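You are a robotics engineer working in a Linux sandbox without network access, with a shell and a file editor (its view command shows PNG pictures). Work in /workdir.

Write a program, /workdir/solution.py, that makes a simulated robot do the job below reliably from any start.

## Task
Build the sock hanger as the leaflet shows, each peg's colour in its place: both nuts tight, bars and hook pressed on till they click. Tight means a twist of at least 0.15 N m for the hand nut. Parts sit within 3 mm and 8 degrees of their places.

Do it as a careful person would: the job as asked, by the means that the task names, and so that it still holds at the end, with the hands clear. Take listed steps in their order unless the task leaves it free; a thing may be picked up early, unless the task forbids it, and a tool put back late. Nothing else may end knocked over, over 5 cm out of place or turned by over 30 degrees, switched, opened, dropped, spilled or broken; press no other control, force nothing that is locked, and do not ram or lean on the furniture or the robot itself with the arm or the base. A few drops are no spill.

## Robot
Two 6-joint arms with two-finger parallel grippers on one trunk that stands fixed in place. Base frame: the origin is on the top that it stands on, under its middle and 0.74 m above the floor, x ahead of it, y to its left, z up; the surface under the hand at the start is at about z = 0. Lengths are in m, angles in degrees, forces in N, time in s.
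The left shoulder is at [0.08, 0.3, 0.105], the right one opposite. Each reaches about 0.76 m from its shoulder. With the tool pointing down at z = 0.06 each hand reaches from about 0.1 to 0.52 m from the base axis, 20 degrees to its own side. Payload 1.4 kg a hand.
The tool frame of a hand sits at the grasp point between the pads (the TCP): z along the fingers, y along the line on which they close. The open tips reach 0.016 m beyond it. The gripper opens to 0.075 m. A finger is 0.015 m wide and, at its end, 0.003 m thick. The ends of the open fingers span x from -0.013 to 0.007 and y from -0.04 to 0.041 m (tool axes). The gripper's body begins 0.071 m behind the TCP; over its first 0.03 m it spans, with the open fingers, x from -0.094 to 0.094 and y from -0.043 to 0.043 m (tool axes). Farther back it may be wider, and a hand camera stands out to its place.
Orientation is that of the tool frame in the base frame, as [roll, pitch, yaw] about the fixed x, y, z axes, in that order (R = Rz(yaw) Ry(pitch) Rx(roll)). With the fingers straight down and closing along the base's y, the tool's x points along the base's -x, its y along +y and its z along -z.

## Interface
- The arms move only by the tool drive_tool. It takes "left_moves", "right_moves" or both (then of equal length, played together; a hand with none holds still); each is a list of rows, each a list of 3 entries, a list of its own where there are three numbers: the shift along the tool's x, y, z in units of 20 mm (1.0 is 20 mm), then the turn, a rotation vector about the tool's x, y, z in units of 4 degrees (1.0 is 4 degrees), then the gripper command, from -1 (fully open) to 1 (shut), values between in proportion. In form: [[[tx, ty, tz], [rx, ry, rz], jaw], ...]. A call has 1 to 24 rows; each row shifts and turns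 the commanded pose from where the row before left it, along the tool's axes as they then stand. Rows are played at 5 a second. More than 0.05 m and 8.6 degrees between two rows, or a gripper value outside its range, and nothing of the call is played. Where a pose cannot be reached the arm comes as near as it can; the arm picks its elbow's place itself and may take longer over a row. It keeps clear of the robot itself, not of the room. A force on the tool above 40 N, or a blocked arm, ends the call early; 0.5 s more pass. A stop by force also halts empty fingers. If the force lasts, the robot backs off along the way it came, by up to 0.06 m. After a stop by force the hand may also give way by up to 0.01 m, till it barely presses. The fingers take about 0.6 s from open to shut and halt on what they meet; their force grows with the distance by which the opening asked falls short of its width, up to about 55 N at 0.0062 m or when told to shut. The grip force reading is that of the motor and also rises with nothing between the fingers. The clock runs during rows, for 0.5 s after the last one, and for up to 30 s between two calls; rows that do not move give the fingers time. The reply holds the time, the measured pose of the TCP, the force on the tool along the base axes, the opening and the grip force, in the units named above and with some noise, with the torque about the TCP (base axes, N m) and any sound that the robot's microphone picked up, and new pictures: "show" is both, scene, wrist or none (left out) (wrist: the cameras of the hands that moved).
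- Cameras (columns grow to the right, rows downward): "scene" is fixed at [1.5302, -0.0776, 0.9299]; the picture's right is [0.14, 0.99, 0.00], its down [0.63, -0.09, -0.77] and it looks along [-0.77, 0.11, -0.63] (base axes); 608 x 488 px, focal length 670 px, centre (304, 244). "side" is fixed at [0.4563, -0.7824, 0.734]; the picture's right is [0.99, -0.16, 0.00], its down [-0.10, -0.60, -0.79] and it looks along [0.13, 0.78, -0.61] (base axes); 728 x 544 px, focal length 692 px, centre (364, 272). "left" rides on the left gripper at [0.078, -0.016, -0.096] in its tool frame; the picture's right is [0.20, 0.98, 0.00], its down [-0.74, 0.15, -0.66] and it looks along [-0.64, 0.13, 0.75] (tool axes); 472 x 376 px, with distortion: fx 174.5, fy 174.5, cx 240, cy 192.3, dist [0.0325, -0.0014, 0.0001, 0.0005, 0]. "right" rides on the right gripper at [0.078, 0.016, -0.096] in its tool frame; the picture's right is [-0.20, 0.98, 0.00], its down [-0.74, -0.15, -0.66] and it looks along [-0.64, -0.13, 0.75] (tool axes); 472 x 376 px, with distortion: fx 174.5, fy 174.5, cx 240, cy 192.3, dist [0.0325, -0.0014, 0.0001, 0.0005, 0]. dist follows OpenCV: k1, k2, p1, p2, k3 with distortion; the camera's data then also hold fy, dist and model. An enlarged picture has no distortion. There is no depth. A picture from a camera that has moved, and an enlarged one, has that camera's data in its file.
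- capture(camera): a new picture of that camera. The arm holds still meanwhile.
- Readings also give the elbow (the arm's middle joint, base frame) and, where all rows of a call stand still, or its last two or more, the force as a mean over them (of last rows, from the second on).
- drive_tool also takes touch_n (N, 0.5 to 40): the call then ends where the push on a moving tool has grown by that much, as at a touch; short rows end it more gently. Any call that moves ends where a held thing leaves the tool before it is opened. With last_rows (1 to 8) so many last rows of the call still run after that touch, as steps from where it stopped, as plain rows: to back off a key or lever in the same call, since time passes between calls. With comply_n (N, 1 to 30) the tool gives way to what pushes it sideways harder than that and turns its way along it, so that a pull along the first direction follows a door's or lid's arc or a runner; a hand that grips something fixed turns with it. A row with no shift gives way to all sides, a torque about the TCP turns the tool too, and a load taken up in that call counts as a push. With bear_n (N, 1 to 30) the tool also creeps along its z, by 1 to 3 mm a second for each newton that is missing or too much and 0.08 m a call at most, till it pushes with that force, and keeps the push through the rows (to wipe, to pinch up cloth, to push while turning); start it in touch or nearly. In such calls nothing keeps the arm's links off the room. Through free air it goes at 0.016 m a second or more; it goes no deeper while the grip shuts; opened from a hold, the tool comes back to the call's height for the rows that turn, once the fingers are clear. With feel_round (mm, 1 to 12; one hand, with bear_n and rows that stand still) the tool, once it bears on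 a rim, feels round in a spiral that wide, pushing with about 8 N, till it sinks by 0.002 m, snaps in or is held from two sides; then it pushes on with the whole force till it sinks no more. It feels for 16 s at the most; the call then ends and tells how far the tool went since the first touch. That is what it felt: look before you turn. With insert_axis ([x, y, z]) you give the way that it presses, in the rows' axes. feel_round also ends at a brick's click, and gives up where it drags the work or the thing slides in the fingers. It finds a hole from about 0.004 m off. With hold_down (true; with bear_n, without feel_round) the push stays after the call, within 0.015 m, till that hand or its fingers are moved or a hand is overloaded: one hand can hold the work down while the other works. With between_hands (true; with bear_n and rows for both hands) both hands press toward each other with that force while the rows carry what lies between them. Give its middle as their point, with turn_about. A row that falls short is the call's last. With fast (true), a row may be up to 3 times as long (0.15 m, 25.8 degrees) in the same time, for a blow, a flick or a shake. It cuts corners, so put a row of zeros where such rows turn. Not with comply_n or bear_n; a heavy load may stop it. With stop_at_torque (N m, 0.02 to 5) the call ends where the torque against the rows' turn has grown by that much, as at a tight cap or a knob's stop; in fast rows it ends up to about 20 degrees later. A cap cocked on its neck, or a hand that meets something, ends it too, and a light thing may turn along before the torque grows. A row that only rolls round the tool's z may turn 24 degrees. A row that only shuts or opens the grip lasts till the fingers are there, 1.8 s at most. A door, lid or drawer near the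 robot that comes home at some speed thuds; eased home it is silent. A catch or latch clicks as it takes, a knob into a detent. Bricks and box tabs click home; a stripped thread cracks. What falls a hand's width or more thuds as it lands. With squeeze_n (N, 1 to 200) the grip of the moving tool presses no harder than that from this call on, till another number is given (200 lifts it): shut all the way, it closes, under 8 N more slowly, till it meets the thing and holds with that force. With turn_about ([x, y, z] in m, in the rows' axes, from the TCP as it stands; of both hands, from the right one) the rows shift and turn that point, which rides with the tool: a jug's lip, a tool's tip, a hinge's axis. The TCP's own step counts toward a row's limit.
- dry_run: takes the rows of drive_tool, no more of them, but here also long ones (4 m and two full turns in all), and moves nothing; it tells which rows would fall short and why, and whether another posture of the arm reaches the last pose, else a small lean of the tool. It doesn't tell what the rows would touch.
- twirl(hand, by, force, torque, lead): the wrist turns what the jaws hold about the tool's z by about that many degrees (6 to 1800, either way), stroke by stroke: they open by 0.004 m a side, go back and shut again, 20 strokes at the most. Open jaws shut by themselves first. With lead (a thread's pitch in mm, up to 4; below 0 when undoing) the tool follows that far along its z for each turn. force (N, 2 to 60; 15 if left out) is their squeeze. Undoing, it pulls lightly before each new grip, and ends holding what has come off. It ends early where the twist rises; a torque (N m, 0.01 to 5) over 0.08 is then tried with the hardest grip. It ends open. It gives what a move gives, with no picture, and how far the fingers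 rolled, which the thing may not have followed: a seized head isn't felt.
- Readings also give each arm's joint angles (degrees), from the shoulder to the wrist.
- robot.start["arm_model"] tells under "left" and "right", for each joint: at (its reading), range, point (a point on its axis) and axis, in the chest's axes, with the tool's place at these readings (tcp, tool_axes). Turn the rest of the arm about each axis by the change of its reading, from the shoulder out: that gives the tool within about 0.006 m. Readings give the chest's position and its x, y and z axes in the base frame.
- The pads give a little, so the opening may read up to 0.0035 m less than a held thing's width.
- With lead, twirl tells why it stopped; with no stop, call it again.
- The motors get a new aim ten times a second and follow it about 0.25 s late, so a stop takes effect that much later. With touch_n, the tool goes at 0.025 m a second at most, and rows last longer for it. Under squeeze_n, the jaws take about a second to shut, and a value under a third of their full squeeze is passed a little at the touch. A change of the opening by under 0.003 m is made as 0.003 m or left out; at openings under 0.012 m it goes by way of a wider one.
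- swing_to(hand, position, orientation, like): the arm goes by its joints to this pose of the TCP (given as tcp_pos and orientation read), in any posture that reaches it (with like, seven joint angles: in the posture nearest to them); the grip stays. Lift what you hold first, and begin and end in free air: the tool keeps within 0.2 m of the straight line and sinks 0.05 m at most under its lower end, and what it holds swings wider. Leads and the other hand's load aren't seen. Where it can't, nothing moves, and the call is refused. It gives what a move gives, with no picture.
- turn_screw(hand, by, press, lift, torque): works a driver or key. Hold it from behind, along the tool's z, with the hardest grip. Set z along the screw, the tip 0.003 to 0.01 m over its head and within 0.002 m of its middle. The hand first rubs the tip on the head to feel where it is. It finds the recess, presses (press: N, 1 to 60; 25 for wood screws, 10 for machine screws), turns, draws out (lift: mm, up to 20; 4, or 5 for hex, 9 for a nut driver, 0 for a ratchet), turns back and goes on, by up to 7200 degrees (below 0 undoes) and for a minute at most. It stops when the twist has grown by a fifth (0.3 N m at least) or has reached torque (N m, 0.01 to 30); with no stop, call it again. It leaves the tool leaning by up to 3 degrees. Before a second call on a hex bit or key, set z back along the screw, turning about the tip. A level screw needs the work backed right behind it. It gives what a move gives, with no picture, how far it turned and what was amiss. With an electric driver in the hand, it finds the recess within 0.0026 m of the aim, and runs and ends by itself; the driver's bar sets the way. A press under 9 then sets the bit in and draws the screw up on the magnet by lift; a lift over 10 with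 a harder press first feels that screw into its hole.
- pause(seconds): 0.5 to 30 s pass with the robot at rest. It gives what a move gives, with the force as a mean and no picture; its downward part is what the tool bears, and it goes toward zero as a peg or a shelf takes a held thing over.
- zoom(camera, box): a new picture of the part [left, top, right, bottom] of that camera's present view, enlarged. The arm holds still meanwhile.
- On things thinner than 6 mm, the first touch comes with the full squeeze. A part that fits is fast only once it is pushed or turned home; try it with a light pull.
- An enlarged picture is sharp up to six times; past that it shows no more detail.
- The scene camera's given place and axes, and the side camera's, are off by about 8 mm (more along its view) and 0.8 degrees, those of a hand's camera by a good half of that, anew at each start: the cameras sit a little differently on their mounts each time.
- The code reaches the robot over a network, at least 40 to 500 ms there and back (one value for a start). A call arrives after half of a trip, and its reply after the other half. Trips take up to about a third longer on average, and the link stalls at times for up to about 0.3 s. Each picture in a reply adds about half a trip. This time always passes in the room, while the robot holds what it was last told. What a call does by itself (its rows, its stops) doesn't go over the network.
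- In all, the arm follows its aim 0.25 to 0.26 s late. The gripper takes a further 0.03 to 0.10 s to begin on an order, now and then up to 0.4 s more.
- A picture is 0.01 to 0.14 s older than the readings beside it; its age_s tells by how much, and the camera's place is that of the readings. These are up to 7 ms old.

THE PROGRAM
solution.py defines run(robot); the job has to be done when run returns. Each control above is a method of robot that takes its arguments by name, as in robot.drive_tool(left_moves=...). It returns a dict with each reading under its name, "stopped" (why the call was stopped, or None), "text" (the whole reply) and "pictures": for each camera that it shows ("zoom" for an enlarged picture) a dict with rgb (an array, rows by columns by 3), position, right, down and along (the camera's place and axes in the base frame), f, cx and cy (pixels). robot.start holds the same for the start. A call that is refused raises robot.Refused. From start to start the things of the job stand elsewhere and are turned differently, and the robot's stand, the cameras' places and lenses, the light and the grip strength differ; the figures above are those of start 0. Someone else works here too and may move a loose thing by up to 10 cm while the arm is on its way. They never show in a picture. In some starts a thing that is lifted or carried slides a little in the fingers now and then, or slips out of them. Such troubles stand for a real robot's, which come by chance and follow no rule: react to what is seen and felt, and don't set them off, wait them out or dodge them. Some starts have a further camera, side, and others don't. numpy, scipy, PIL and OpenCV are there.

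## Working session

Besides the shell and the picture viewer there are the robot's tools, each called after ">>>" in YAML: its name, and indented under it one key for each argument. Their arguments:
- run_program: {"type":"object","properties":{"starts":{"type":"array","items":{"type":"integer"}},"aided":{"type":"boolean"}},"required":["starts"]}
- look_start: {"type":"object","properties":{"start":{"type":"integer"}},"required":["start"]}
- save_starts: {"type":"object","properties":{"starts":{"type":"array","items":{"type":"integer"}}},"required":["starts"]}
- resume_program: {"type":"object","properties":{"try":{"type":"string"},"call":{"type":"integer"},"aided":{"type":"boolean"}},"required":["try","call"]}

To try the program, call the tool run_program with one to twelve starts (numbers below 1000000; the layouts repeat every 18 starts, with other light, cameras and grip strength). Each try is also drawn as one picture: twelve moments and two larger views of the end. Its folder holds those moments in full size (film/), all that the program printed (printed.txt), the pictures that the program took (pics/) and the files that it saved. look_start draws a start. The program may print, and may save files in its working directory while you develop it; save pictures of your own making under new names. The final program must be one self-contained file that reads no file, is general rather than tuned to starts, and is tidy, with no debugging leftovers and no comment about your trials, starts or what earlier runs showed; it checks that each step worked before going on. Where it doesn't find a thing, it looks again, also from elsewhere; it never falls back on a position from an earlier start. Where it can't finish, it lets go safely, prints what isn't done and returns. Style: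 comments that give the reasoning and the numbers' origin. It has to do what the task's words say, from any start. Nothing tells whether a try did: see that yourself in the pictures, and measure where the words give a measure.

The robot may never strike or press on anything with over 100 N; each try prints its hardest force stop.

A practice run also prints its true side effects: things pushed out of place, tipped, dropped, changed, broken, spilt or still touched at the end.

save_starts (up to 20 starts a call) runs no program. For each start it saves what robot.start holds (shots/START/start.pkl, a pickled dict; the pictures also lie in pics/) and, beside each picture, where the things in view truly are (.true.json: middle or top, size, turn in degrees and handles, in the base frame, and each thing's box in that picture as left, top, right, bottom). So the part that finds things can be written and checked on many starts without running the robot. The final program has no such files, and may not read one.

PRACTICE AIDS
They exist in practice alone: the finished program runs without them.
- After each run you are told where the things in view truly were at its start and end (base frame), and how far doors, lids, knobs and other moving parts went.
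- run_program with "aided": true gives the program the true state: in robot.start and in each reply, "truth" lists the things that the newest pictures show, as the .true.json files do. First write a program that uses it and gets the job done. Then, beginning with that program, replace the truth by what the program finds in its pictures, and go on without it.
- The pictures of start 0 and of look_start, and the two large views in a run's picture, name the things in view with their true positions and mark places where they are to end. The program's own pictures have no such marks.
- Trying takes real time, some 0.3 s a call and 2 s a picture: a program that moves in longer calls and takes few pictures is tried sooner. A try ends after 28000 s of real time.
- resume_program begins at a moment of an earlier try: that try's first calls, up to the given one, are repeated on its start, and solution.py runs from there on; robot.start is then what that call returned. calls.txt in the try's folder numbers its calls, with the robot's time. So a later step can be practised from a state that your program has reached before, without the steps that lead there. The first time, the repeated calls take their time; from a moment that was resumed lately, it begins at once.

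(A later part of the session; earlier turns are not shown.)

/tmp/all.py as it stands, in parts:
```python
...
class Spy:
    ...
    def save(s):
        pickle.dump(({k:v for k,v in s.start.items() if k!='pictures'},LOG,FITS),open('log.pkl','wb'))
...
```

>>> run_program:
  starts: [18,19,20,22,23,24,25,26,27,28,29,39]

```text
start 18: the program ran to its end; ended at 452 s after 351 calls; force stops 0; side effects: none; picture: runs/046_start18/film.png
truly, at the start (base frame, m): hanging peg middle [0.387, 0.187, 0.055], turned 135.0 degrees; hanging peg middle [0.29, 0.089, 0.055], turned 135.0 degrees; hanging peg middle [0.324, 0.185, 0.055], turned 135.0 degrees; hanging peg middle [0.42, 0.219, 0.055], turned 135.0 degrees; hanging peg middle [0.322, 0.122, 0.055], turned 135.0 degrees; hanging peg middle [0.356, 0.218, 0.055], turned 135.0 degrees; hanging peg middle [0.259, 0.12, 0.055], turned 135.0 degrees; hanging peg middle [0.355, 0.154, 0.055], turned 135.0 degrees; hanging peg middle [0.389, 0.25, 0.055], turned 135.0 degrees; hanging peg middle [0.291, 0.153, 0.055], turned 135.0 degrees; hanger post middle [0.318, 0.269, 0.038], turned -135.0 degrees; cross bar middle [0.761, -0.252, 0.027], turned 135.0 degrees; cross bar middle [0.732, -0.223, 0.027], turned 135.0 degrees; cross bar middle [0.703, -0.194, 0.027], turned 135.0 degrees; cross bar middle [0.674, -0.165, 0.027], turned 135.0 degrees; hand nut middle [0.608, 0.042, 0.019], turned 135.0 degrees
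truly, at the end (base frame, m): hanging peg middle [0.388, 0.185, 0.055], turned 135.0 degrees; hanging peg middle [0.289, 0.088, 0.055], turned 135.0 degrees; hanging peg middle [0.324, 0.184, 0.055], turned 135.0 degrees; hanging peg middle [0.42, 0.217, 0.055], turned 135.0 degrees; hanging peg middle [0.322, 0.12, 0.055], turned 135.0 degrees; hanging peg middle [0.357, 0.216, 0.055], turned 135.0 degrees; hanging peg middle [0.258, 0.119, 0.055], turned 135.0 degrees; hanging peg middle [0.355, 0.153, 0.055], turned 135.0 degrees; hanging peg middle [0.389, 0.249, 0.055], turned 135.0 degrees; hanging peg middle [0.291, 0.152, 0.055], turned 135.0 degrees; hanger post middle [0.318, 0.268, 0.038], turned -135.0 degrees; cross bar middle [0.609, -0.106, 0.095], turned 134.0 degrees; cross bar middle [0.571, -0.067, 0.095], turned 134.0 degrees; cross bar middle [0.458, 0.047, 0.095], turned 135.0 degrees; cross bar middle [0.42, 0.086, 0.095], turned 135.0 degrees; hand nut middle [0.606, 0.04, 0.019], turned 135.0 degrees
the bar is not where it was left
[350 446s] fit 396 0.98/854 left:1.0,0.3 cam:3.0,0.0 leaflet:4.1,0.3(0.98/261) cpu0.1
[350 446s] leaflet [ -65.91 -168.19    0.      0.     -0.     -0.44]

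start 19: the program ran to its end; ended at 378 s after 129 calls; force stops 0; side effects: none; picture: runs/046_start19/film.png
truly, at the start (base frame, m): hanging peg middle [0.387, 0.187, 0.055], turned 135.0 degrees; hanging peg middle [0.29, 0.089, 0.055], turned 135.0 degrees; hanging peg middle [0.324, 0.185, 0.055], turned 135.0 degrees; hanging peg middle [0.42, 0.219, 0.055], turned 135.0 degrees; hanging peg middle [0.322, 0.122, 0.055], turned 135.0 degrees; hanging peg middle [0.356, 0.218, 0.055], turned 135.0 degrees; hanging peg middle [0.259, 0.12, 0.055], turned 135.0 degrees; hanging peg middle [0.355, 0.154, 0.055], turned 135.0 degrees; hanging peg middle [0.389, 0.25, 0.055], turned 135.0 degrees; hanging peg middle [0.291, 0.153, 0.055], turned 135.0 degrees; hanger post middle [0.318, 0.269, 0.038], turned -135.0 degrees; cross bar middle [0.761, -0.252, 0.027], turned 135.0 degrees; cross bar middle [0.732, -0.223, 0.027], turned 135.0 degrees; cross bar middle [0.703, -0.194, 0.027], turned 135.0 degrees; cross bar middle [0.674, -0.165, 0.027], turned 135.0 degrees; hand nut middle [0.608, 0.042, 0.019], turned 135.0 degrees
truly, at the end (base frame, m): hanging peg middle [0.387, 0.187, 0.055], turned 135.0 degrees; hanging peg middle [0.29, 0.089, 0.055], turned 135.0 degrees; hanging peg middle [0.324, 0.185, 0.055], turned 135.0 degrees; hanging peg middle [0.42, 0.219, 0.055], turned 135.0 degrees; hanging peg middle [0.322, 0.122, 0.055], turned 135.0 degrees; hanging peg middle [0.356, 0.218, 0.055], turned 135.0 degrees; hanging peg middle [0.259, 0.12, 0.055], turned 135.0 degrees; hanging peg middle [0.355, 0.154, 0.055], turned 135.0 degrees; hanging peg middle [0.389, 0.25, 0.055], turned 135.0 degrees; hanging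 peg middle [0.291, 0.153, 0.055], turned 135.0 degrees; hanger post middle [0.318, 0.269, 0.038], turned -135.0 degrees; cross bar middle [0.761, -0.252, 0.027], turned 135.0 degrees; cross bar middle [0.732, -0.223, 0.027], turned 135.0 degrees; cross bar middle [0.703, -0.194, 0.027], turned 135.0 degrees; cross bar middle [0.674, -0.165, 0.027], turned 135.0 degrees; hand nut middle [0.608, 0.042, 0.019], turned 135.0 degrees
no free way for the left arm
no free way for the left arm
no free way for the left arm
no free way for the left arm
no free way for the left arm
no free way for the left arm
[128 371s] fit 713 0.94/568 left:1.4,0.3 cam:0.2,0.0 leaflet:5.2,0.7(0.98/293) cpu0.1
[128 371s] leaflet [-101.67 -197.67   -0.      0.     -0.      5.85]

start 20: the program ran to its end; ended at 115 s after 42 calls; force stops 0; side effects: none; picture: runs/046_start20/film.png
truly, at the start (base frame, m): hanging peg middle [0.387, 0.187, 0.055], turned 135.0 degrees; hanging peg middle [0.29, 0.089, 0.055], turned 135.0 degrees; hanging peg middle [0.324, 0.185, 0.055], turned 135.0 degrees; hanging peg middle [0.42, 0.219, 0.055], turned 135.0 degrees; hanging peg middle [0.322, 0.122, 0.055], turned 135.0 degrees; hanging peg middle [0.356, 0.218, 0.055], turned 135.0 degrees; hanging peg middle [0.259, 0.12, 0.055], turned 135.0 degrees; hanging peg middle [0.355, 0.154, 0.055], turned 135.0 degrees; hanging peg middle [0.389, 0.25, 0.055], turned 135.0 degrees; hanging peg middle [0.291, 0.153, 0.055], turned 135.0 degrees; hanger post middle [0.318, 0.269, 0.038], turned -135.0 degrees; cross bar middle [0.761, -0.252, 0.027], turned 135.0 degrees; cross bar middle [0.732, -0.223, 0.027], turned 135.0 degrees; cross bar middle [0.703, -0.194, 0.027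], turned 135.0 degrees; cross bar middle [0.674, -0.165, 0.027], turned 135.0 degrees; hand nut middle [0.608, 0.042, 0.019], turned 135.0 degrees
truly, at the end (base frame, m): hanging peg middle [0.387, 0.187, 0.055], turned 135.0 degrees; hanging peg middle [0.29, 0.089, 0.055], turned 135.0 degrees; hanging peg middle [0.324, 0.185, 0.055], turned 135.0 degrees; hanging peg middle [0.42, 0.219, 0.055], turned 135.0 degrees; hanging peg middle [0.322, 0.122, 0.055], turned 135.0 degrees; hanging peg middle [0.356, 0.218, 0.055], turned 135.0 degrees; hanging peg middle [0.259, 0.12, 0.055], turned 135.0 degrees; hanging peg middle [0.355, 0.154, 0.055], turned 135.0 degrees; hanging peg middle [0.389, 0.25, 0.055], turned 135.0 degrees; hanging peg middle [0.291, 0.153, 0.055], turned 135.0 degrees; hanger post middle [0.318, 0.269, 0.038], turned -135.0 degrees; cross bar middle [0.761, -0.252, 0.027], turned 135.0 degrees; cross bar middle [0.732, -0.223, 0.027], turned 135.0 degrees; cross bar middle [0.703, -0.194, 0.027], turned 135.0 degrees; cross bar middle [0.674, -0.165, 0.027], turned 135.0 degrees; hand nut middle [0.608, 0.042, 0.019], turned 135.0 degrees
[41 97s] Traceback (most recent call last):
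  File "solution.py", line 2880, in main
    try: stages(c)
         ~~~~~~^^^
  File "solution.py", line 2875, in stages
    if n not in skip: t=time.process_time(); f(); checkpoint(c,n); say('cpu',round(time.process_time()-t))
                                             ~^^
  File "solution.py", line 1768, in survey
    raise Trouble('not found: ' + ', '.join(missing))
<run_path>.Trouble: not found: post

[41 97s] checkpoint fail

start 22: the program ran to its end; ended at 122 s after 42 calls; force stops 0; side effects: none; picture: runs/046_start22/film.png
truly, at the start (base frame, m): hanging peg middle [0.387, 0.187, 0.055], turned 135.0 degrees; hanging peg middle [0.29, 0.089, 0.055], turned 135.0 degrees; hanging peg middle [0.324, 0.185, 0.055], turned 135.0 degrees; hanging peg middle [0.42, 0.219, 0.055], turned 135.0 degrees; hanging peg middle [0.322, 0.122, 0.055], turned 135.0 degrees; hanging peg middle [0.356, 0.218, 0.055], turned 135.0 degrees; hanging peg middle [0.259, 0.12, 0.055], turned 135.0 degrees; hanging peg middle [0.355, 0.154, 0.055], turned 135.0 degrees; hanging peg middle [0.389, 0.25, 0.055], turned 135.0 degrees; hanging peg middle [0.291, 0.153, 0.055], turned 135.0 degrees; hanger post middle [0.318, 0.269, 0.038], turned -135.0 degrees; cross bar middle [0.761, -0.252, 0.027], turned 135.0 degrees; cross bar middle [0.732, -0.223, 0.027], turned 135.0 degrees; cross bar middle [0.703, -0.194, 0.027], turned 135.0 degrees; cross bar middle [0.674, -0.165, 0.027], turned 135.0 degrees; hand nut middle [0.608, 0.042, 0.019], turned 135.0 degrees
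truly, at the end (base frame, m): hanging peg middle [0.387, 0.187, 0.055], turned 135.0 degrees; hanging peg middle [0.29, 0.089, 0.055], turned 135.0 degrees; hanging peg middle [0.324, 0.185, 0.055], turned 135.0 degrees; hanging peg middle [0.42, 0.219, 0.055], turned 135.0 degrees; hanging peg middle [0.322, 0.122, 0.055], turned 135.0 degrees; hanging peg middle [0.356, 0.218, 0.055], turned 135.0 degrees; hanging peg middle [0.259, 0.12, 0.055], turned 135.0 degrees; hanging peg middle [0.355, 0.154, 0.055], turned 135.0 degrees; hanging peg middle [0.389, 0.25, 0.055], turned 135.0 degrees; hanging peg middle [0.291, 0.153, 0.055], turned 135.0 degrees; hanger post middle [0.318, 0.269, 0.038], turned -135.0 degrees; cross bar middle [0.761, -0.252, 0.027], turned 135.0 degrees; cross bar middle [0.732, -0.223, 0.027], turned 135.0 degrees; cross bar middle [0.703, -0.194, 0.027], turned 135.0 degrees; cross bar middle [0.674, -0.165, 0.027], turned 135.0 degrees; hand nut middle [0.608, 0.042, 0.019], turned 135.0 degrees
[41 104s] Traceback (most recent call last):
  File "solution.py", line 2880, in main
    try: stages(c)
         ~~~~~~^^^
  File "solution.py", line 2875, in stages
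    if n not in skip: t=time.process_time(); f(); checkpoint(c,n); say('cpu',round(time.process_time()-t))
                                             ~^^
  File "solution.py", line 1768, in survey
    raise Trouble('not found: ' + ', '.join(missing))
<run_path>.Trouble: not found: post

[41 104s] checkpoint fail

start 23: the program ran to its end; ended at 1470 s after 1018 calls; force stops 0; side effects: none; picture: runs/046_start23/film.png
truly, at the start (base frame, m): hanging peg middle [0.387, 0.187, 0.055], turned 135.0 degrees; hanging peg middle [0.29, 0.089, 0.055], turned 135.0 degrees; hanging peg middle [0.324, 0.185, 0.055], turned 135.0 degrees; hanging peg middle [0.42, 0.219, 0.055], turned 135.0 degrees; hanging peg middle [0.322, 0.122, 0.055], turned 135.0 degrees; hanging peg middle [0.356, 0.218, 0.055], turned 135.0 degrees; hanging peg middle [0.259, 0.12, 0.055], turned 135.0 degrees; hanging peg middle [0.355, 0.154, 0.055], turned 135.0 degrees; hanging peg middle [0.389, 0.25, 0.055], turned 135.0 degrees; hanging peg middle [0.291, 0.153, 0.055], turned 135.0 degrees; hanger post middle [0.318, 0.269, 0.038], turned -135.0 degrees; cross bar middle [0.761, -0.252, 0.027], turned 135.0 degrees; cross bar middle [0.732, -0.223, 0.027], turned 135.0 degrees; cross bar middle [0.703, -0.194, 0.027], turned 135.0 degrees; cross bar middle [0.674, -0.165, 0.027], turned 135.0 degrees; hand nut middle [0.608, 0.042, 0.019], turned 135.0 degrees
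truly, at the end (base frame, m): hanging peg middle [0.479, 0.146, 0.081], turned 134.0 degrees; hanging peg middle [0.549, -0.162, 0.081], turned 134.0 degrees; hanging peg middle [0.667, -0.048, 0.081], turned 134.0 degrees; hanging peg middle [0.361, 0.031, 0.081], turned 134.0 degrees; hanging peg middle [0.4, -0.008, 0.081], turned 135.0 degrees; hanging peg middle [0.629, -0.008, 0.081], turned 134.0 degrees; hanging peg middle [0.511, -0.123, 0.081], turned 134.0 degrees; hanging peg middle [0.517, 0.107, 0.081], turned 135.0 degrees; hanging peg middle [0.396, 0.114, 0.067], turned 134.0 degrees; hanging peg middle [0.633, -0.13, 0.067], turned 134.0 degrees; hanger post middle [0.514, -0.008, 0.117], turned 134.0 degrees; cross bar middle [0.608, -0.105, 0.095], turned 134.0 degrees; cross bar middle [0.57, -0.065, 0.095], turned 134.0 degrees; cross bar middle [0.458, 0.049, 0.095], turned 135.0 degrees; cross bar middle [0.42, 0.089, 0.095], turned 134.0 degrees; hand nut middle [0.488, 0.019, 0.106], turned 154.0 degrees
[1018 1469s] checkpoint end
[1018 1469s] cpu 0

start 24: the program ran to its end; ended at 1333 s after 1022 calls; force stops 0; side effects: none; picture: runs/046_start24/film.png
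truly, at the start (base frame, m): hanging peg middle [0.387, 0.187, 0.055], turned 135.0 degrees; hanging peg middle [0.29, 0.089, 0.055], turned 135.0 degrees; hanging peg middle [0.324, 0.185, 0.055], turned 135.0 degrees; hanging peg middle [0.42, 0.219, 0.055], turned 135.0 degrees; hanging peg middle [0.322, 0.122, 0.055], turned 135.0 degrees; hanging peg middle [0.356, 0.218, 0.055], turned 135.0 degrees; hanging peg middle [0.259, 0.12, 0.055], turned 135.0 degrees; hanging peg middle [0.355, 0.154, 0.055], turned 135.0 degrees; hanging peg middle [0.389, 0.25, 0.055], turned 135.0 degrees; hanging peg middle [0.291, 0.153, 0.055], turned 135.0 degrees; hanger post middle [0.318, 0.269, 0.038], turned -135.0 degrees; cross bar middle [0.761, -0.252, 0.027], turned 135.0 degrees; cross bar middle [0.732, -0.223, 0.027], turned 135.0 degrees; cross bar middle [0.703, -0.194, 0.027], turned 135.0 degrees; cross bar middle [0.674, -0.165, 0.027], turned 135.0 degrees; hand nut middle [0.608, 0.042, 0.019], turned 135.0 degrees
truly, at the end (base frame, m): hanging peg middle [0.478, 0.146, 0.081], turned 135.0 degrees; hanging peg middle [0.549, -0.162, 0.081], turned 135.0 degrees; hanging peg middle [0.667, -0.048, 0.081], turned 134.0 degrees; hanging peg middle [0.362, 0.03, 0.081], turned 135.0 degrees; hanging peg middle [0.399, -0.009, 0.081], turned 136.0 degrees; hanging peg middle [0.629, -0.01, 0.081], turned 134.0 degrees; hanging peg middle [0.511, -0.123, 0.081], turned 134.0 degrees; hanging peg middle [0.517, 0.106, 0.081], turned 134.0 degrees; hanging peg middle [0.395, 0.113, 0.067], turned 135.0 degrees; hanging peg middle [0.633, -0.13, 0.067], turned 134.0 degrees; hanger post middle [0.514, -0.008, 0.117], turned -45.0 degrees; cross bar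 middle [0.608, -0.105, 0.095], turned 134.0 degrees; cross bar middle [0.57, -0.066, 0.095], turned 134.0 degrees; cross bar middle [0.458, 0.049, 0.095], turned 134.0 degrees; cross bar middle [0.42, 0.088, 0.095], turned 135.0 degrees; hand nut middle [0.487, 0.019, 0.106], turned 151.0 degrees
[1022 1333s] checkpoint end
[1022 1333s] cpu 0

start 25: the program ran to its end; ended at 504 s after 371 calls; force stops 0; side effects: none; picture: runs/046_start25/film.png
truly, at the start (base frame, m): hanging peg middle [0.387, 0.187, 0.055], turned 135.0 degrees; hanging peg middle [0.29, 0.089, 0.055], turned 135.0 degrees; hanging peg middle [0.324, 0.185, 0.055], turned 135.0 degrees; hanging peg middle [0.42, 0.219, 0.055], turned 135.0 degrees; hanging peg middle [0.322, 0.122, 0.055], turned 135.0 degrees; hanging peg middle [0.356, 0.218, 0.055], turned 135.0 degrees; hanging peg middle [0.259, 0.12, 0.055], turned 135.0 degrees; hanging peg middle [0.355, 0.154, 0.055], turned 135.0 degrees; hanging peg middle [0.389, 0.25, 0.055], turned 135.0 degrees; hanging peg middle [0.291, 0.153, 0.055], turned 135.0 degrees; hanger post middle [0.318, 0.269, 0.038], turned -135.0 degrees; cross bar middle [0.761, -0.252, 0.027], turned 135.0 degrees; cross bar middle [0.732, -0.223, 0.027], turned 135.0 degrees; cross bar middle [0.703, -0.194, 0.027], turned 135.0 degrees; cross bar middle [0.674, -0.165, 0.027], turned 135.0 degrees; hand nut middle [0.608, 0.042, 0.019], turned 135.0 degrees
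truly, at the end (base frame, m): hanging peg middle [0.387, 0.185, 0.055], turned 135.0 degrees; hanging peg middle [0.288, 0.089, 0.055], turned 135.0 degrees; hanging peg middle [0.323, 0.184, 0.055], turned 135.0 degrees; hanging peg middle [0.419, 0.218, 0.055], turned 135.0 degrees; hanging peg middle [0.321, 0.121, 0.055], turned 135.0 degrees; hanging peg middle [0.356, 0.217, 0.055], turned 135.0 degrees; hanging peg middle [0.257, 0.12, 0.055], turned 135.0 degrees; hanging peg middle [0.354, 0.153, 0.055], turned 135.0 degrees; hanging peg middle [0.388, 0.249, 0.055], turned 135.0 degrees; hanging peg middle [0.29, 0.152, 0.055], turned 135.0 degrees; hanger post middle [0.318, 0.268, 0.038], turned -135.0 degrees; cross bar middle [0.608, -0.105, 0.095], turned 135.0 degrees; cross bar middle [0.569, -0.066, 0.095], turned 134.0 degrees; cross bar middle [0.457, 0.048, 0.095], turned 134.0 degrees; cross bar middle [0.418, 0.087, 0.095], turned 135.0 degrees; hand nut middle [0.606, 0.04, 0.019], turned 135.0 degrees
the post is not where it was
[370 498s] fit 781 0.93/842 left:1.2,0.2 cam:0.9,0.0 leaflet:4.4,0.5(0.93/260) cpu0.1
[370 498s] leaflet [ -68.26 -162.28   -0.      0.     -0.     -1.65]

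start 26: the simulator could not run this start; take another

start 27: the program ran to its end; ended at 1587 s after 1043 calls; force stops 0; side effects: none; picture: runs/046_start27/film.png
truly, at the start (base frame, m): hanging peg middle [0.388, 0.187, 0.055], turned 135.0 degrees; hanging peg middle [0.29, 0.089, 0.055], turned 135.0 degrees; hanging peg middle [0.324, 0.186, 0.055], turned 135.0 degrees; hanging peg middle [0.42, 0.219, 0.055], turned 135.0 degrees; hanging peg middle [0.323, 0.122, 0.055], turned 135.0 degrees; hanging peg middle [0.357, 0.218, 0.055], turned 135.0 degrees; hanging peg middle [0.259, 0.121, 0.055], turned 135.0 degrees; hanging peg middle [0.355, 0.154, 0.055], turned 135.0 degrees; hanging peg middle [0.389, 0.251, 0.055], turned 135.0 degrees; hanging peg middle [0.292, 0.153, 0.055], turned 135.0 degrees; hanger post middle [0.319, 0.269, 0.038], turned -135.0 degrees; cross bar middle [0.761, -0.252, 0.027], turned 135.0 degrees; cross bar middle [0.732, -0.223, 0.027], turned 135.0 degrees; cross bar middle [0.703, -0.194, 0.027], turned 135.0 degrees; cross bar middle [0.674, -0.165, 0.027], turned 135.0 degrees; hand nut middle [0.608, 0.043, 0.019], turned 135.0 degrees
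truly, at the end (base frame, m): hanging peg middle [0.478, 0.146, 0.081], turned 134.0 degrees; hanging peg middle [0.547, -0.162, 0.081], turned 134.0 degrees; hanging peg middle [0.665, -0.047, 0.081], turned 133.0 degrees; hanging peg middle [0.359, 0.032, 0.081], turned 134.0 degrees; hanging peg middle [0.398, -0.008, 0.081], turned 134.0 degrees; hanging peg middle [0.627, -0.008, 0.081], turned 134.0 degrees; hanging peg middle [0.509, -0.122, 0.081], turned 134.0 degrees; hanging peg middle [0.516, 0.106, 0.081], turned 134.0 degrees; hanging peg middle [0.394, 0.114, 0.067], turned 135.0 degrees; hanging peg middle [0.631, -0.129, 0.067], turned 134.0 degrees; hanger post middle [0.512, -0.008, 0.117], turned 134.0 degrees; cross bar middle [0.606, -0.105, 0.095], turned 134.0 degrees; cross bar middle [0.568, -0.065, 0.095], turned 134.0 degrees; cross bar middle [0.457, 0.049, 0.095], turned 134.0 degrees; cross bar middle [0.418, 0.089, 0.095], turned 134.0 degrees; hand nut middle [0.486, 0.019, 0.106], turned 143.0 degrees
the nut is not where it was
[1043 1586s] checkpoint end
[1043 1586s] cpu 0

start 28: the program ran to its end; ended at 12 s after 11 calls; force stops 0; side effects: none; picture: runs/046_start28/film.png
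truly, at the start (base frame, m): hanging peg middle [0.387, 0.187, 0.055], turned 135.0 degrees; hanging peg middle [0.29, 0.089, 0.055], turned 135.0 degrees; hanging peg middle [0.324, 0.185, 0.055], turned 135.0 degrees; hanging peg middle [0.42, 0.219, 0.055], turned 135.0 degrees; hanging peg middle [0.322, 0.122, 0.055], turned 135.0 degrees; hanging peg middle [0.356, 0.218, 0.055], turned 135.0 degrees; hanging peg middle [0.259, 0.12, 0.055], turned 135.0 degrees; hanging peg middle [0.355, 0.154, 0.055], turned 135.0 degrees; hanging peg middle [0.389, 0.25, 0.055], turned 135.0 degrees; hanging peg middle [0.291, 0.153, 0.055], turned 135.0 degrees; hanger post middle [0.318, 0.269, 0.038], turned -135.0 degrees; cross bar middle [0.761, -0.252, 0.027], turned 135.0 degrees; cross bar middle [0.732, -0.223, 0.027], turned 135.0 degrees; cross bar middle [0.703, -0.194, 0.027], turned 135.0 degrees; cross bar middle [0.674, -0.165, 0.027], turned 135.0 degrees; hand nut middle [0.608, 0.042, 0.019], turned 135.0 degrees
truly, at the end (base frame, m): hanging peg middle [0.387, 0.187, 0.055], turned 135.0 degrees; hanging peg middle [0.29, 0.089, 0.055], turned 135.0 degrees; hanging peg middle [0.324, 0.185, 0.055], turned 135.0 degrees; hanging peg middle [0.42, 0.219, 0.055], turned 135.0 degrees; hanging peg middle [0.322, 0.122, 0.055], turned 135.0 degrees; hanging peg middle [0.356, 0.218, 0.055], turned 135.0 degrees; hanging peg middle [0.259, 0.12, 0.055], turned 135.0 degrees; hanging peg middle [0.355, 0.154, 0.055], turned 135.0 degrees; hanging peg middle [0.389, 0.25, 0.055], turned 135.0 degrees; hanging peg middle [0.291, 0.153, 0.055], turned 135.0 degrees; hanger post middle [0.318, 0.269, 0.038], turned -135.0 degrees; cross bar middle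 [0.761, -0.252, 0.027], turned 135.0 degrees; cross bar middle [0.732, -0.223, 0.027], turned 135.0 degrees; cross bar middle [0.703, -0.194, 0.027], turned 135.0 degrees; cross bar middle [0.674, -0.165, 0.027], turned 135.0 degrees; hand nut middle [0.608, 0.042, 0.019], turned 135.0 degrees
[9 8s] Traceback (most recent call last):
  File "solution.py", line 2880, in main
    try: stages(c)
         ~~~~~~^^^
  File "solution.py", line 2875, in stages
    if n not in skip: t=time.process_time(); f(); checkpoint(c,n); say('cpu',round(time.process_time()-t))
                                             ~^^
  File "solution.py", line 1747, in survey
    raise Trouble('the tray and the leaflet are not both to be seen')
<run_path>.Trouble: the tray and the leaflet are not both to be seen

[9 8s] checkpoint fail

start 29: the program ran to its end; ended at 54 s after 28 calls; force stops 0; side effects: none; picture: runs/046_start29/film.png
truly, at the start (base frame, m): hanging peg middle [0.388, 0.187, 0.055], turned 135.0 degrees; hanging peg middle [0.29, 0.089, 0.055], turned 135.0 degrees; hanging peg middle [0.324, 0.185, 0.055], turned 135.0 degrees; hanging peg middle [0.42, 0.219, 0.055], turned 135.0 degrees; hanging peg middle [0.322, 0.122, 0.055], turned 135.0 degrees; hanging peg middle [0.356, 0.218, 0.055], turned 135.0 degrees; hanging peg middle [0.259, 0.12, 0.055], turned 135.0 degrees; hanging peg middle [0.355, 0.154, 0.055], turned 135.0 degrees; hanging peg middle [0.389, 0.25, 0.055], turned 135.0 degrees; hanging peg middle [0.291, 0.153, 0.055], turned 135.0 degrees; hanger post middle [0.318, 0.269, 0.038], turned -135.0 degrees; cross bar middle [0.761, -0.252, 0.027], turned 135.0 degrees; cross bar middle [0.732, -0.223, 0.027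], turned 135.0 degrees; cross bar middle [0.703, -0.194, 0.027], turned 135.0 degrees; cross bar middle [0.674, -0.165, 0.027], turned 135.0 degrees; hand nut middle [0.608, 0.042, 0.019], turned 135.0 degrees
truly, at the end (base frame, m): hanging peg middle [0.388, 0.187, 0.055], turned 135.0 degrees; hanging peg middle [0.29, 0.089, 0.055], turned 135.0 degrees; hanging peg middle [0.324, 0.185, 0.055], turned 135.0 degrees; hanging peg middle [0.42, 0.219, 0.055], turned 135.0 degrees; hanging peg middle [0.322, 0.122, 0.055], turned 135.0 degrees; hanging peg middle [0.356, 0.218, 0.055], turned 135.0 degrees; hanging peg middle [0.259, 0.12, 0.055], turned 135.0 degrees; hanging peg middle [0.355, 0.154, 0.055], turned 135.0 degrees; hanging peg middle [0.389, 0.25, 0.055], turned 135.0 degrees; hanging peg middle [0.291, 0.153, 0.055], turned 135.0 degrees; hanger post middle [0.318, 0.269, 0.038], turned -135.0 degrees; cross bar middle [0.761, -0.252, 0.027], turned 135.0 degrees; cross bar middle [0.732, -0.223, 0.027], turned 135.0 degrees; cross bar middle [0.703, -0.194, 0.027], turned 135.0 degrees; cross bar middle [0.674, -0.165, 0.027], turned 135.0 degrees; hand nut middle [0.608, 0.042, 0.019], turned 135.0 degrees
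[27 35s] Traceback (most recent call last):
  File "solution.py", line 2880, in main
    try: stages(c)
         ~~~~~~^^^
  File "solution.py", line 2875, in stages
    if n not in skip: t=time.process_time(); f(); checkpoint(c,n); say('cpu',round(time.process_time()-t))
                                             ~^^
  File "solution.py", line 2573, in read_leaflet
    raise Trouble('the leaflet can\'t be read')
<run_path>.Trouble: the leaflet can't be read

[27 35s] checkpoint fail

start 39: the simulator could not run this start; take another
```

>>> save_starts:
  starts: [500,617,1234,2345,3456,4567,15678,26789,37890,48901,159012,260123,371234,482345,593456,604567,715678,826789,937890,999999]

```text
shots/500: start.pkl, pics/000_scene.true.json, pics/000_right.true.json, pics/000_left.true.json, pics/000_side.true.json
shots/617: start.pkl, pics/000_scene.true.json, pics/000_right.true.json, pics/000_left.true.json, pics/000_side.true.json
shots/1234: start.pkl, pics/000_scene.true.json, pics/000_right.true.json, pics/000_left.true.json, pics/000_side.true.json
shots/2345: start.pkl, pics/000_scene.true.json, pics/000_right.true.json, pics/000_left.true.json, pics/000_side.true.json
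shots/3456: start.pkl, pics/000_scene.true.json, pics/000_right.true.json, pics/000_left.true.json, pics/000_side.true.json
shots/4567: start.pkl, pics/000_scene.true.json, pics/000_right.true.json, pics/000_left.true.json, pics/000_side.true.json
shots/15678: start.pkl, pics/000_scene.true.json, pics/000_right.true.json, pics/000_left.true.json, pics/000_side.true.json
shots/26789: start.pkl, pics/000_scene.true.json, pics/000_right.true.json, pics/000_left.true.json, pics/000_side.true.json
shots/37890: start.pkl, pics/000_scene.true.json, pics/000_right.true.json, pics/000_left.true.json, pics/000_side.true.json
shots/48901: start.pkl, pics/000_scene.true.json, pics/000_right.true.json, pics/000_left.true.json, pics/000_side.true.json
shots/159012: start.pkl, pics/000_scene.true.json, pics/000_right.true.json, pics/000_left.true.json, pics/000_side.true.json
shots/260123: start.pkl, pics/000_scene.true.json, pics/000_right.true.json, pics/000_left.true.json, pics/000_side.true.json
shots/371234: start.pkl, pics/000_scene.true.json, pics/000_right.true.json, pics/000_left.true.json, pics/000_side.true.json
shots/482345: start.pkl, pics/000_scene.true.json, pics/000_right.true.json, pics/000_left.true.json, pics/000_side.true.json
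shots/593456: start.pkl, pics/000_scene.true.json, pics/000_right.true.json, pics/000_left.true.json, pics/000_side.true.json
shots/604567: start.pkl, pics/000_scene.true.json, pics/000_right.true.json, pics/000_left.true.json, pics/000_side.true.json
shots/715678: start.pkl, pics/000_scene.true.json, pics/000_right.true.json, pics/000_left.true.json, pics/000_side.true.json
start 826789: the simulator could not run this start; take another
shots/937890: start.pkl, pics/000_scene.true.json, pics/000_right.true.json, pics/000_left.true.json, pics/000_side.true.json
shots/999999: start.pkl, pics/000_scene.true.json, pics/000_right.true.json, pics/000_left.true.json, pics/000_side.true.json
```

```bash
cd /workdir; for d in runs/046_start*; do echo $d $(ls $d/pics 2>/dev/null | grep -c side) ; done; cat dev/tv.sh; for s in 18 25; do echo == $s; grep -v '\] fit ' runs/046_start$s/trace.txt | grep -n -A14 -B3 "TROUBLE" | cut -c1-220 | head -50; done
```

```text
runs/046_start18 2
runs/046_start19 2
runs/046_start20 2
runs/046_start22 2
runs/046_start23 2
runs/046_start24 2
runs/046_start25 2
runs/046_start27 2
runs/046_start28 2
runs/046_start29 2
tv () 
{ 
    awk -v a="$2" -v b="$3" '{n=substr($1,2)+0} n>=a&&n<=b' runs/$1/trace.txt | grep -v "  read\|  push\|\] cpu\| locate \|  turn" | awk '{k=$1; if($3=="fit"){if($0~/BAD/&&n[k]++<1)print} else print}' | cut -c1-${4:-190}
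}
== 18
72-[175 245s]   peck 7 seen [ 0.52  1.21 -7.03] [-1.51 -0.09  1.13] base [-0.2  -0.2  -0.44  0.02  0.02 -0.02]
73-[175 245s]   down [ 0.89 -0.53  3.78  0.01 -0.11 -0.2 ] [4.1 0.  1.1]
74-[179 248s] bar [ 0.91  1.14 -7.86 -0.5  -8.43 -1.59] spine [-0.17 -0.42  0.05  0.22  0.05 -0.19]
75:[179 248s] TROUBLE the bar is not where it was left
76-[182 251s] tray [ 0.04 -0.3  -0.    0.    0.    0.04]
77-[183 251s] strays []
78-[184 251s] locate bar 1.17 [151.99   5.72  88.82  -0.     0.   179.81]
79-[187 255s] locate bar 1.17 [152.03   5.72  88.81  -0.     0.   179.86]
80-[188 255s] roll [ 1.79 10.87 -2.02 12.46]
81-[188 255s] plan bar 7.0 114 [('right', [145.0, 4.0, 96.0], (66, 89), 94), ('right', [135.0, -1.0, 91.0], (90, 66), 128)]
82-[194 266s]   grip [-0.89  0.14 -0.93]
83-[203 276s]   over [ 0.16 -0.5   0.07] aside [0. 0.] roll 0.1 crook 128
84-[204 277s]   read [-0.56  0.15 -9.27]
85-[206 277s]   peck 7 seen [-0.53 -0.14 -8.07] [ 0.1  -0.13  0.19] base [-0.19 -0.05 -0.52 -0.05  0.02  0.04]
86-[206 277s]   down [ 0.77 -0.01  1.21  0.18 -0.15  0.14] [-0.9  0.1  1.7]
87-[210 280s] bar [ 0.55  0.36  0.54  0.22 -1.1   2.07] spine [-0.21 -0.28  0.16  0.15  0.01 -0.1 ]
88-[211 280s] tray [ 0.09 -0.22 -0.    0.   -0.    0.04]
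89-[212 280s] strays []
== 25
181-[325 373s] checkpoint bars
182-[325 373s] cpu 4
183-[325 373s] plan post 82.1 116 [('right', [251.0, -26.0, 45.0], (49, 12), 53), ('right', [86.0, -231.0, 13.0], (49, 71), 122)]
184:[328 382s] TROUBLE the post is not where it was
185-[331 384s] tray [-0.19 -0.1  -0.    0.    0.    0.05]
186-[332 384s] strays []
187-[333 384s] locate post 0.59 [ 150.32 -154.99    7.98   -0.     -0.01 -126.71]
188-[336 389s] locate post 0.61 [ 148.33 -157.64    7.98   -0.     -0.01 -126.56]
189-[337 389s] locate post 0.52 [440.92 124.88  58.74 -11.95 176.13  -8.46]
190-[340 401s] locate post 0.51 [476.14  36.54   0.01  -0.01   0.    79.9 ]
191-[341 401s] locate post 0.56 [ 485.33  184.57    0.01   -0.     -0.01 -105.49]
192-[344 418s] locate post 0.6 [469.39 174.28   0.01  -0.    -0.01 -88.98]
193-[345 418s] locate post 0.53 [469.52 162.77   0.01  -0.    -0.01 -93.64]
194-[350 443s] locate post 0.56 [464.8  173.99   0.01  -0.    -0.01 -97.22]
195-[350 443s] ()-t))
196-                                             ~^^
197-  File "solution.py", line 2626, in put_post
198-    self.bring(self.named('post', self.tray), stations(self.spine, places(0, 0, 0), STUD_HEIGHT, [1]))
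```

```bash
cd /workdir; . dev/tv.sh; echo == 18; grep -v '\] fit ' runs/046_start18/trace.txt | grep -B12 -A12 "Trouble\|Error" | tail -32 | cut -c1-200; echo == 19; grep -v '\] fit ' runs/046_start19/trace.txt | grep -v locate | sed -n 1,24p | cut -c1-220; echo == 28;  grep -v '\] fit ' runs/046_start28/trace.txt | head -8; echo == 29; grep -v '\] fit ' runs/046_start29/trace.txt | grep -v locate | head -7
```

```text
== 18
[329 401s] checkpoint bars
[329 401s] cpu 4
[329 401s] lution.py", line 2880, in main
    try: stages(c)
         ~~~~~~^^^
  File "solution.py", line 2875, in stages
    if n not in skip: t=time.process_time(); f(); checkpoint(c,n); say('cpu',round(time.process_time()-t))
                                             ~^^
  File "solution.py", line 2626, in put_post
    self.bring(self.named('post', self.tray), stations(self.spine, places(0, 0, 0), STUD_HEIGHT, [1]))
    ~~~~~~~~~~^^^^^^^^^^^^^^^^^^^^^^^^^^^^^^^^^^^^^^^^^^^^^^^^^^^^^^^^^^^^^^^^^^^^^^^^^^^^^^^^^^^^^^^^
  File "solution.py", line 2353, in bring
    raise Trouble(f'neither arm can take the {parts[0].name} to its place')
<run_path>.Trouble: neither arm can take the post to its place

[329 401s] checkpoint fail
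[330 410s] plan leaflet 6.0 173 [('left', [-754.0, 188.0, -0.0], (71, 67), 101), ('left', [-59.0, -166.0, 0.0], (71, 11), 26)]
[333 413s] leaflet [-758.52  181.73    0.     -0.     -0.     56.1 ]
[339 420s] leaflet [-750.54  186.56   33.75    0.89   -0.8    56.61]
[339 420s] route cpu 3.6
[343 436s] leaflet [ -60.13 -159.67   66.26    0.98    0.36    1.43]
[350 446s] leaflet [ -65.91 -168.19    0.      0.     -0.     -0.44]
== 19
[1 0s] tray scene 0.844574780058651
[2 0s] leaflet 0.9537037037037037
[3 0s] pin 0.9454545454545454 55 [-6.68  3.62  0.    0.    0.   -0.22]
[35 74s] checkpoint ready
[35 74s] cpu 48
[36 74s] colours ('blue', 'yellow', 'red') [1.21 1.44 0.76] [7.65 6.59 0.76]
[36 74s] checkpoint read
[36 74s] cpu 0
[36 74s] plan leaflet 3.1 34 [('left', [-112.0, -197.0, -0.0], (74, 23), 34), ('left', [-734.0, 197.0, 0.0], (74, 66), 96)]
[39 94s] leaflet [-111.35 -194.24   -0.      0.     -0.     13.04]
[45 102s] leaflet [-109.59 -190.48   34.02    0.42   -0.34   13.58]
[45 102s] noroute [-85.24  35.33  48.2   39.83 -58.47   1.86] {'tray0': 29.9, 'post20': -3.4, 'trunk21': 22.2, 'foot23': 23.1}
[45 102s] noroute [ 88.87 -36.06 110.31  55.    62.98  67.39] {'foot22': 29.5}
[45 102s] route cpu 22.2
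[46 126s] STOPPED drive_tool stopped in row 2 (left hand): the force on the tool changed by as much as was asked; the commanded pose now lies on the row's line, as far along as the tool got
[49 131s] TROUBLE no free way for the left arm
[50 131s] leaflet 0.9351851851851852
[50 131s] plan leaflet 2.5 32 [('left', [-116.0, -197.0, 0.0], (74, 20), 40), ('left', [-734.0, 197.0, 0.0], (74, 66), 98)]
[53 134s] leaflet [-115.62 -194.13    0.      0.     -0.     10.33]
[57 140s] leaflet [-112.99 -188.69   31.1     0.52   -0.55   10.92]
[57 140s] noroute [-85.16  31.68  55.5   33.63 -56.13   4.85] {'own': 27.4, 'post19': -6.0, 'trunk21': 18.5}
[57 140s] noroute [ 84.99 -36.85 111.81  49.75  59.9   62.35] {}
[57 140s] route cpu 24.0
[58 165s] STOPPED drive_tool stopped in row 1 (left hand): the force on the tool changed by as much as was asked; the commanded pose now lies on the row's line, as far along as the tool got
== 28
[1 0s] tray scene 0.8107416879795396
[2 0s] leaflet 0.55
[5 4s] tray scene 0.7486033519553073
[6 4s] leaflet 0.55
[8 8s] tray scene 0.7300613496932515
[9 8s] leaflet 0.55
[9 8s] Traceback (most recent call last):
  File "solution.py", line 2880, in main
== 29
[1 0s] tray scene 0.7615384615384615
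[2 0s] leaflet 0.62
[3 0s] pin 0.9166666666666666 24 [ 2.47  5.58  0.    0.   -0.   -0.12]
[26 35s] checkpoint ready
[26 35s] cpu 18
[27 35s] colours ('blue', 'yellow', 'red') [8.78 9.56 7.64] [8.78 7.64 9.56]
[27 35s] Traceback (most recent call last):
```

```bash
cd /workdir; for s in 18 19 20 22 23 24 25 27 29; do echo == $s $(grep "\] pin\|\] tray scene" runs/046_start$s/trace.txt | head -2 | cut -d' ' -f3- | cut -c1-90); grep "locate post" runs/046_start$s/trace.txt | head -4| cut -c1-100; done; cat dev/pp.py; python3 - <<'EOF'
from PIL import Image
ims=[Image.open(f'/workdir/runs/046_start{s}/pics/000_scene.png').convert('RGB') for s in (28,29,20,25)]
w,h=ims[0].size
o=Image.new('RGB',(2*w,2*h))
for i,m in enumerate(ims): o.paste(m,((i%2)*w,(i//2)*h))
o.save('/workdir/view/m72.png')
EOF
```

```text
== 18 tray scene 0.8257142857142857 pin 0.8227848101265823 79 [ 7.41 -15.35 -0. -0. -0. -0.25]
[26 31s] locate post 0.75 [256.7  -83.24  45.1  -90.    -0.36   0.36]
[29 54s] locate post 0.83 [  46.25 -187.39   43.24   88.01   -2.04   -3.02]
[35 71s] locate post 0.83 [404.68 110.34  11.1   62.98  78.29  78.29]
== 19 tray scene 0.844574780058651 pin 0.9454545454545454 55 [-6.68 3.62 0. 0. 0. -0.22]
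[26 30s] locate post 0.79 [247.91 -59.82  37.59  11.8   11.11  90.04]
[29 55s] locate post 0.75 [-165.32 -236.85  123.03    0.      0.    148.41]
[35 74s] locate post 0.84 [  21.51 -193.2    62.92 -175.59   26.58    6.63]
== 20 tray scene 0.7761627906976745 pin 0.9090909090909091 99 [-31.07 8.52 0. 0. 0. -0.54]
[26 27s] locate post 0.75 [248.64 -46.26  37.19   8.85  11.53  84.8 ]
[29 58s] locate post 0.64 [254.19 -17.46  41.87  91.22   2.87  -5.97]
[35 77s] locate post 0.7 [473.29  36.15   0.02  -0.     0.   -89.26]
[41 97s] locate post 0.71 [ 249.22  -27.35   44.74  -10.01 -132.31 -119.3 ]
== 22 tray scene 0.7827380952380952 pin 0.8823529411764706 85 [ 21.32 -10.54 -0. -0. -0. 0.13]
[26 35s] locate post 0.77 [109.19   9.61  86.65  -0.9  157.11  87.39]
[29 60s] locate post 0.7 [  61.33 -274.39  271.66   87.14  -26.51  -26.51]
[35 81s] locate post 0.71 [465.21  18.85   0.     0.    -0.   -94.67]
[41 104s] locate post 0.71 [249.88 -52.    33.99   0.    -0.     0.54]
== 23 tray scene 0.8070175438596491 pin 0.8877551020408163 98 [-10.22 7.39 0. -0. 0. -0.95]
[26 31s] locate post 0.61 [250.66 -34.87  34.    -0.    -0.    -8.96]
[29 54s] locate post 1.23 [-335.07   55.12    8.     -0.      0.     90.02]
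== 24 tray scene 0.8193146417445483 pin 0.83 100 [ 8.65 -0.72 0. 0. 0. 0.53]
[26 27s] locate post 0.99 [-335.1    55.24    8.      0.      0.    -90.14]
== 25 tray scene 0.7935103244837758 pin 0.8888888888888888 72 [-6.73 17.65 0. -0. 0. -1.5 ]
[26 28s] locate post 0.74 [250.53 -87.4   34.    -0.    -0.    -0.98]
[29 53s] locate post 0.69 [249.4   41.06  34.    -0.    -0.    -2.82]
[35 70s] locate post 0.93 [251.04 -25.89  45.1   67.52  71.95  71.95]
[333 384s] locate post 0.59 [ 150.32 -154.99    7.98   -0.     -0.01 -126.71]
== 27 tray scene 0.7913907284768212 pin 0.8651685393258427 89 [-38.85 14.37 0. 0. 0. -0.74]
[26 33s] locate post 0.76 [298.15 -51.66  45.6   66.23 -71.5  -72.12]
[29 57s] locate post 1.17 [-335.02   55.13    7.99    0.      0.     89.98]
== 29 tray scene 0.7615384615384615 pin 0.9166666666666666 24 [ 2.47 5.58 0. 0. -0. -0.12]
[26 35s] locate post 1.25 [-335.02   55.17    8.      0.     -0.    -90.09]
import sys
exec(open('/workdir/dev/lg.py').read())
from PIL import Image, ImageDraw
out=sys.argv[1]; cols=int(sys.argv[2]); ims=[]
for spec in sys.argv[3:]:
    run,ns=spec.split(':')
    d,S,LOG,FF,K=load(run); pf=picfiles(d,LOG)
    sel=[]
    for t in ns.split(','):
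        if '-' in t: a,b=map(int,t.split('-')); sel+=[n for n in range(a,b+1) if n in pf]
        else: sel.append(int(t))
    for n in sel:
        if n in pf:
            im=Image.open(pf[n]).convert('RGB').resize((472,376)); ImageDraw.Draw(im).text((4,360),run[-7:]+' '+str(n),fill=(255,0,0)); ims.append(im)
rows=-(-len(ims)//cols); M=Image.new('RGB',(472*cols,376*rows))
for i,im in enumerate(ims): M.paste(im,(i%cols*472,i//cols*376))
M.save('/workdir/view/'+out+'.png')
```

View /workdir/view/m72.png

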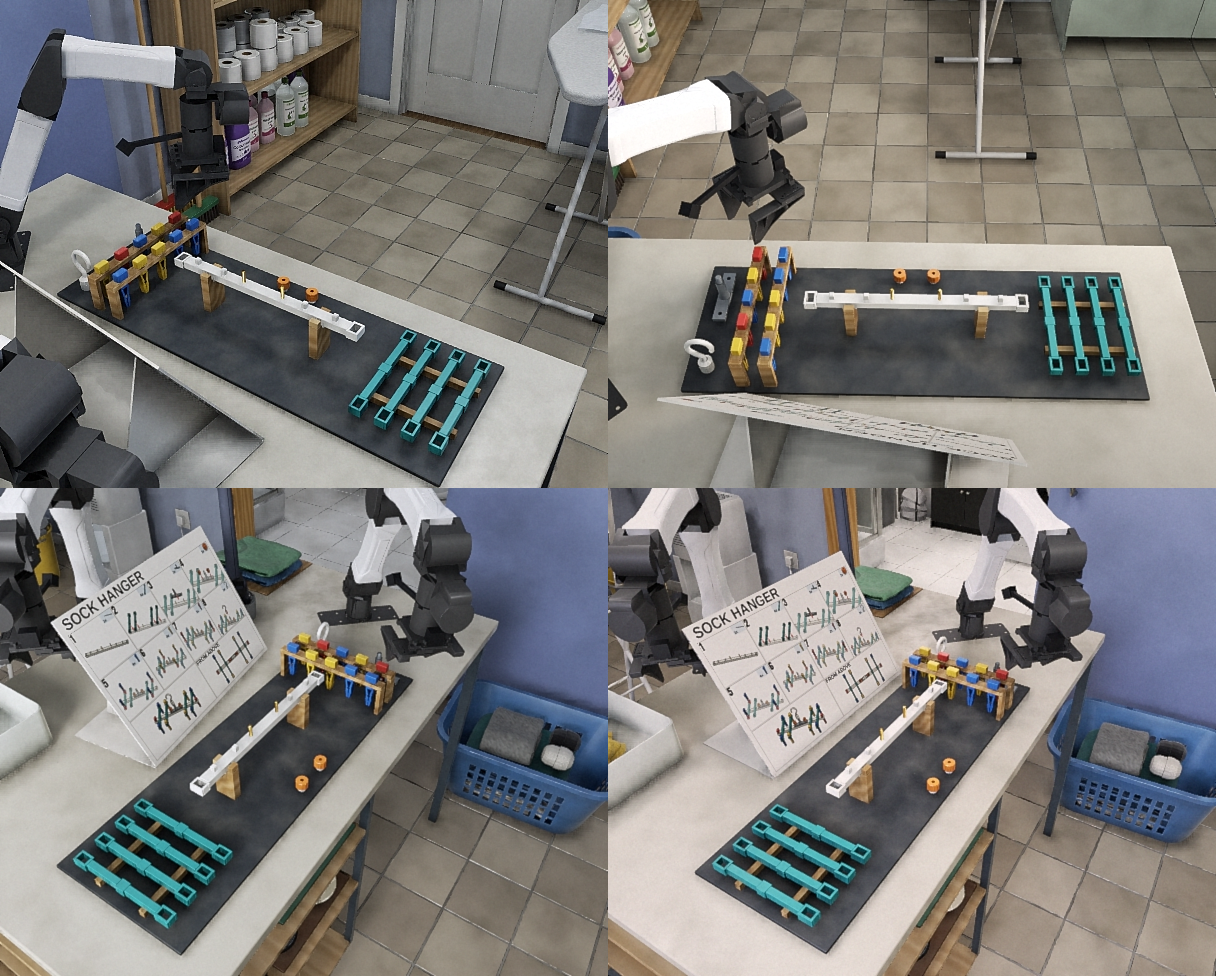

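```bash
cd /workdir; python3 dev/pp.py m73 4 046_start20:22-41 046_start25:28-35 && python3 -c "
from PIL import Image; m=Image.open('/workdir/view/m73.png'); print(m.size); m.resize((m.width*3//4,m.height*3//4)).save('/workdir/view/m73.png')"; grep '\] fit ' runs/046_start20/trace.txt | grep -v "post:\|nut:\|bar:\|hook:" | tail -12 | cut -c1-150; cat dev/replay.py
```

```text
(1888, 1880)
[19 17s] fit 29 1.00/20 red:0.3,0.2(1.00/20) cpu0.0
[19 17s] fit 30 0.94/18 red:0.5,0.2(0.94/18) cpu0.0
[23 23s] fit 31 0.81/727 x5 left:4.3,2.4 cpu0.9
[26 27s] fit 32 0.67/495 left:4.4,0.5 cpu0.1
[26 27s] fit 33 0.89/38 blue:0.4,0.1(0.89/38) cpu0.0
[26 27s] fit 34 0.87/38 yellow:0.6,0.1(0.87/38) cpu0.0
[26 27s] fit 35 0.78/32 red:0.5,0.2(0.78/32) cpu0.0
[29 58s] fit 208 0.83/789 left:1.4,0.3 cpu0.3
[32 74s] fit 275 0.74/1047 left:2.9,0.3 cpu0.3
[35 77s] fit 276 0.84/999 left:1.8,0.0 cpu0.3
[38 94s] fit 333 0.69/514 left:4.9,0.4 cpu0.2
[41 97s] fit 334 0.87/848 left:1.6,0.3 cpu0.2
"""Replays a logged run offline: calls get the logged replies, whatever their arguments."""
import sys,os,glob,json,pickle
os.chdir('/workdir')
exec(compile(''.join(open(f).read() for f in sorted(glob.glob('src/*.py'))+['dev/hooks.py']),'/tmp/all.py','exec'))
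open('/tmp/all.py','w').write(''.join(open(f).read() for f in sorted(glob.glob('src/*.py'))+['dev/hooks.py']))
sys.path.insert(0,'/workdir/dev')
from montage import montage
class End(BaseException): pass
def rgb(f): return cv2.imread(f)[:,:,::-1].copy()
class Replay:
    class Refused(Exception): pass
    def __init__(s,d,upto=10**9):
        s.d=d=d if '/' in d else 'runs/'+d; S,s.log,s.fits=pickle.load(open(d+'/log.pkl','rb')); s.i=0; s.upto=upto
        S['pictures']={os.path.basename(f)[4:-4]:dict(json.load(open(f[:-4]+'.json')),rgb=rgb(f)) for f in glob.glob(d+'/pics/000_*.png')}
        s.start=S
        fs=sorted(glob.glob(d+'/pics/*_zoom.png'),key=lambda f:int(os.path.basename(f).split('_')[0])); ns=[e[0] for e in s.log if e[1]=='zoom']
        s.files=dict(zip(ns,fs[len(fs)-len(ns):]))
    def seek(s,n): s.i=[e[0] for e in s.log].index(n+1)
    def __getattr__(s,name):
        if name.startswith('__'): raise AttributeError(name)
        def g(**kw):
            if s.i>=len(s.log) or s.log[s.i][0]>s.upto: raise End('end of log')
            n,nm,k,r,note=s.log[s.i]
            if nm!=name or k.get('camera')!=kw.get('camera'): raise End(f'diverged at {n}: logged {nm} {k.get("camera")}, asked {name} {kw.get("camera")}')
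            s.i+=1; r=dict(r)
            if nm=='zoom': r['pictures']={'zoom':dict(r['pictures']['zoom'],rgb=rgb(s.files[n]))}
            return r
        return g
def replay(d,cpname=None,upto=10**9):
    global CHECKPOINT
    LINES.clear(); LOG.clear(); FITS.clear()
    r=Replay(d,upto); rb=Spy(r)
    if cpname:
        CHECKPOINT=base64.b64encode(open(cpname if '/' in cpname else f'{r.d}/cp_{cpname}.pkl','rb').read()); c=restore(rb)
        if rb.n<r.log[-1][0]: r.seek(rb.n)
    else: c=Job(rb); rb.cell=c
    return c
def checkpoint(c,name): pass
def overlay(view,bodies,scene,scale=1,spacing=3):
    im=cv2.resize(view.rgb[:,:,::-1].copy(),None,fx=scale,fy=scale,interpolation=cv2.INTER_CUBIC)
    scene=[b for b in scene if view.shows(b)]
    for b in bodies:
        if not view.shows(b): continue
        o=Outline(view,b,scene,spacing/scale)
        for (u,v),pl in zip(o.start,o.plain):
            im[min(int((v+.5)*scale),im.shape[0]-1),min(int((u+.5)*scale),im.shape[1]-1)]=(0,255,0) if pl else (255,0,255)
    return im
def put(a,q,w=None):
    q=a.joints(q) if np.ndim(q)==2 else q
    a.q=a.reading_for(q); a.q=a.reading_for(q); a.place()
    if w is not None:
        a.width=w
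        for f,s in zip(a.fingers,(-1,1)): f.T=shift(y=s*w/2)
```

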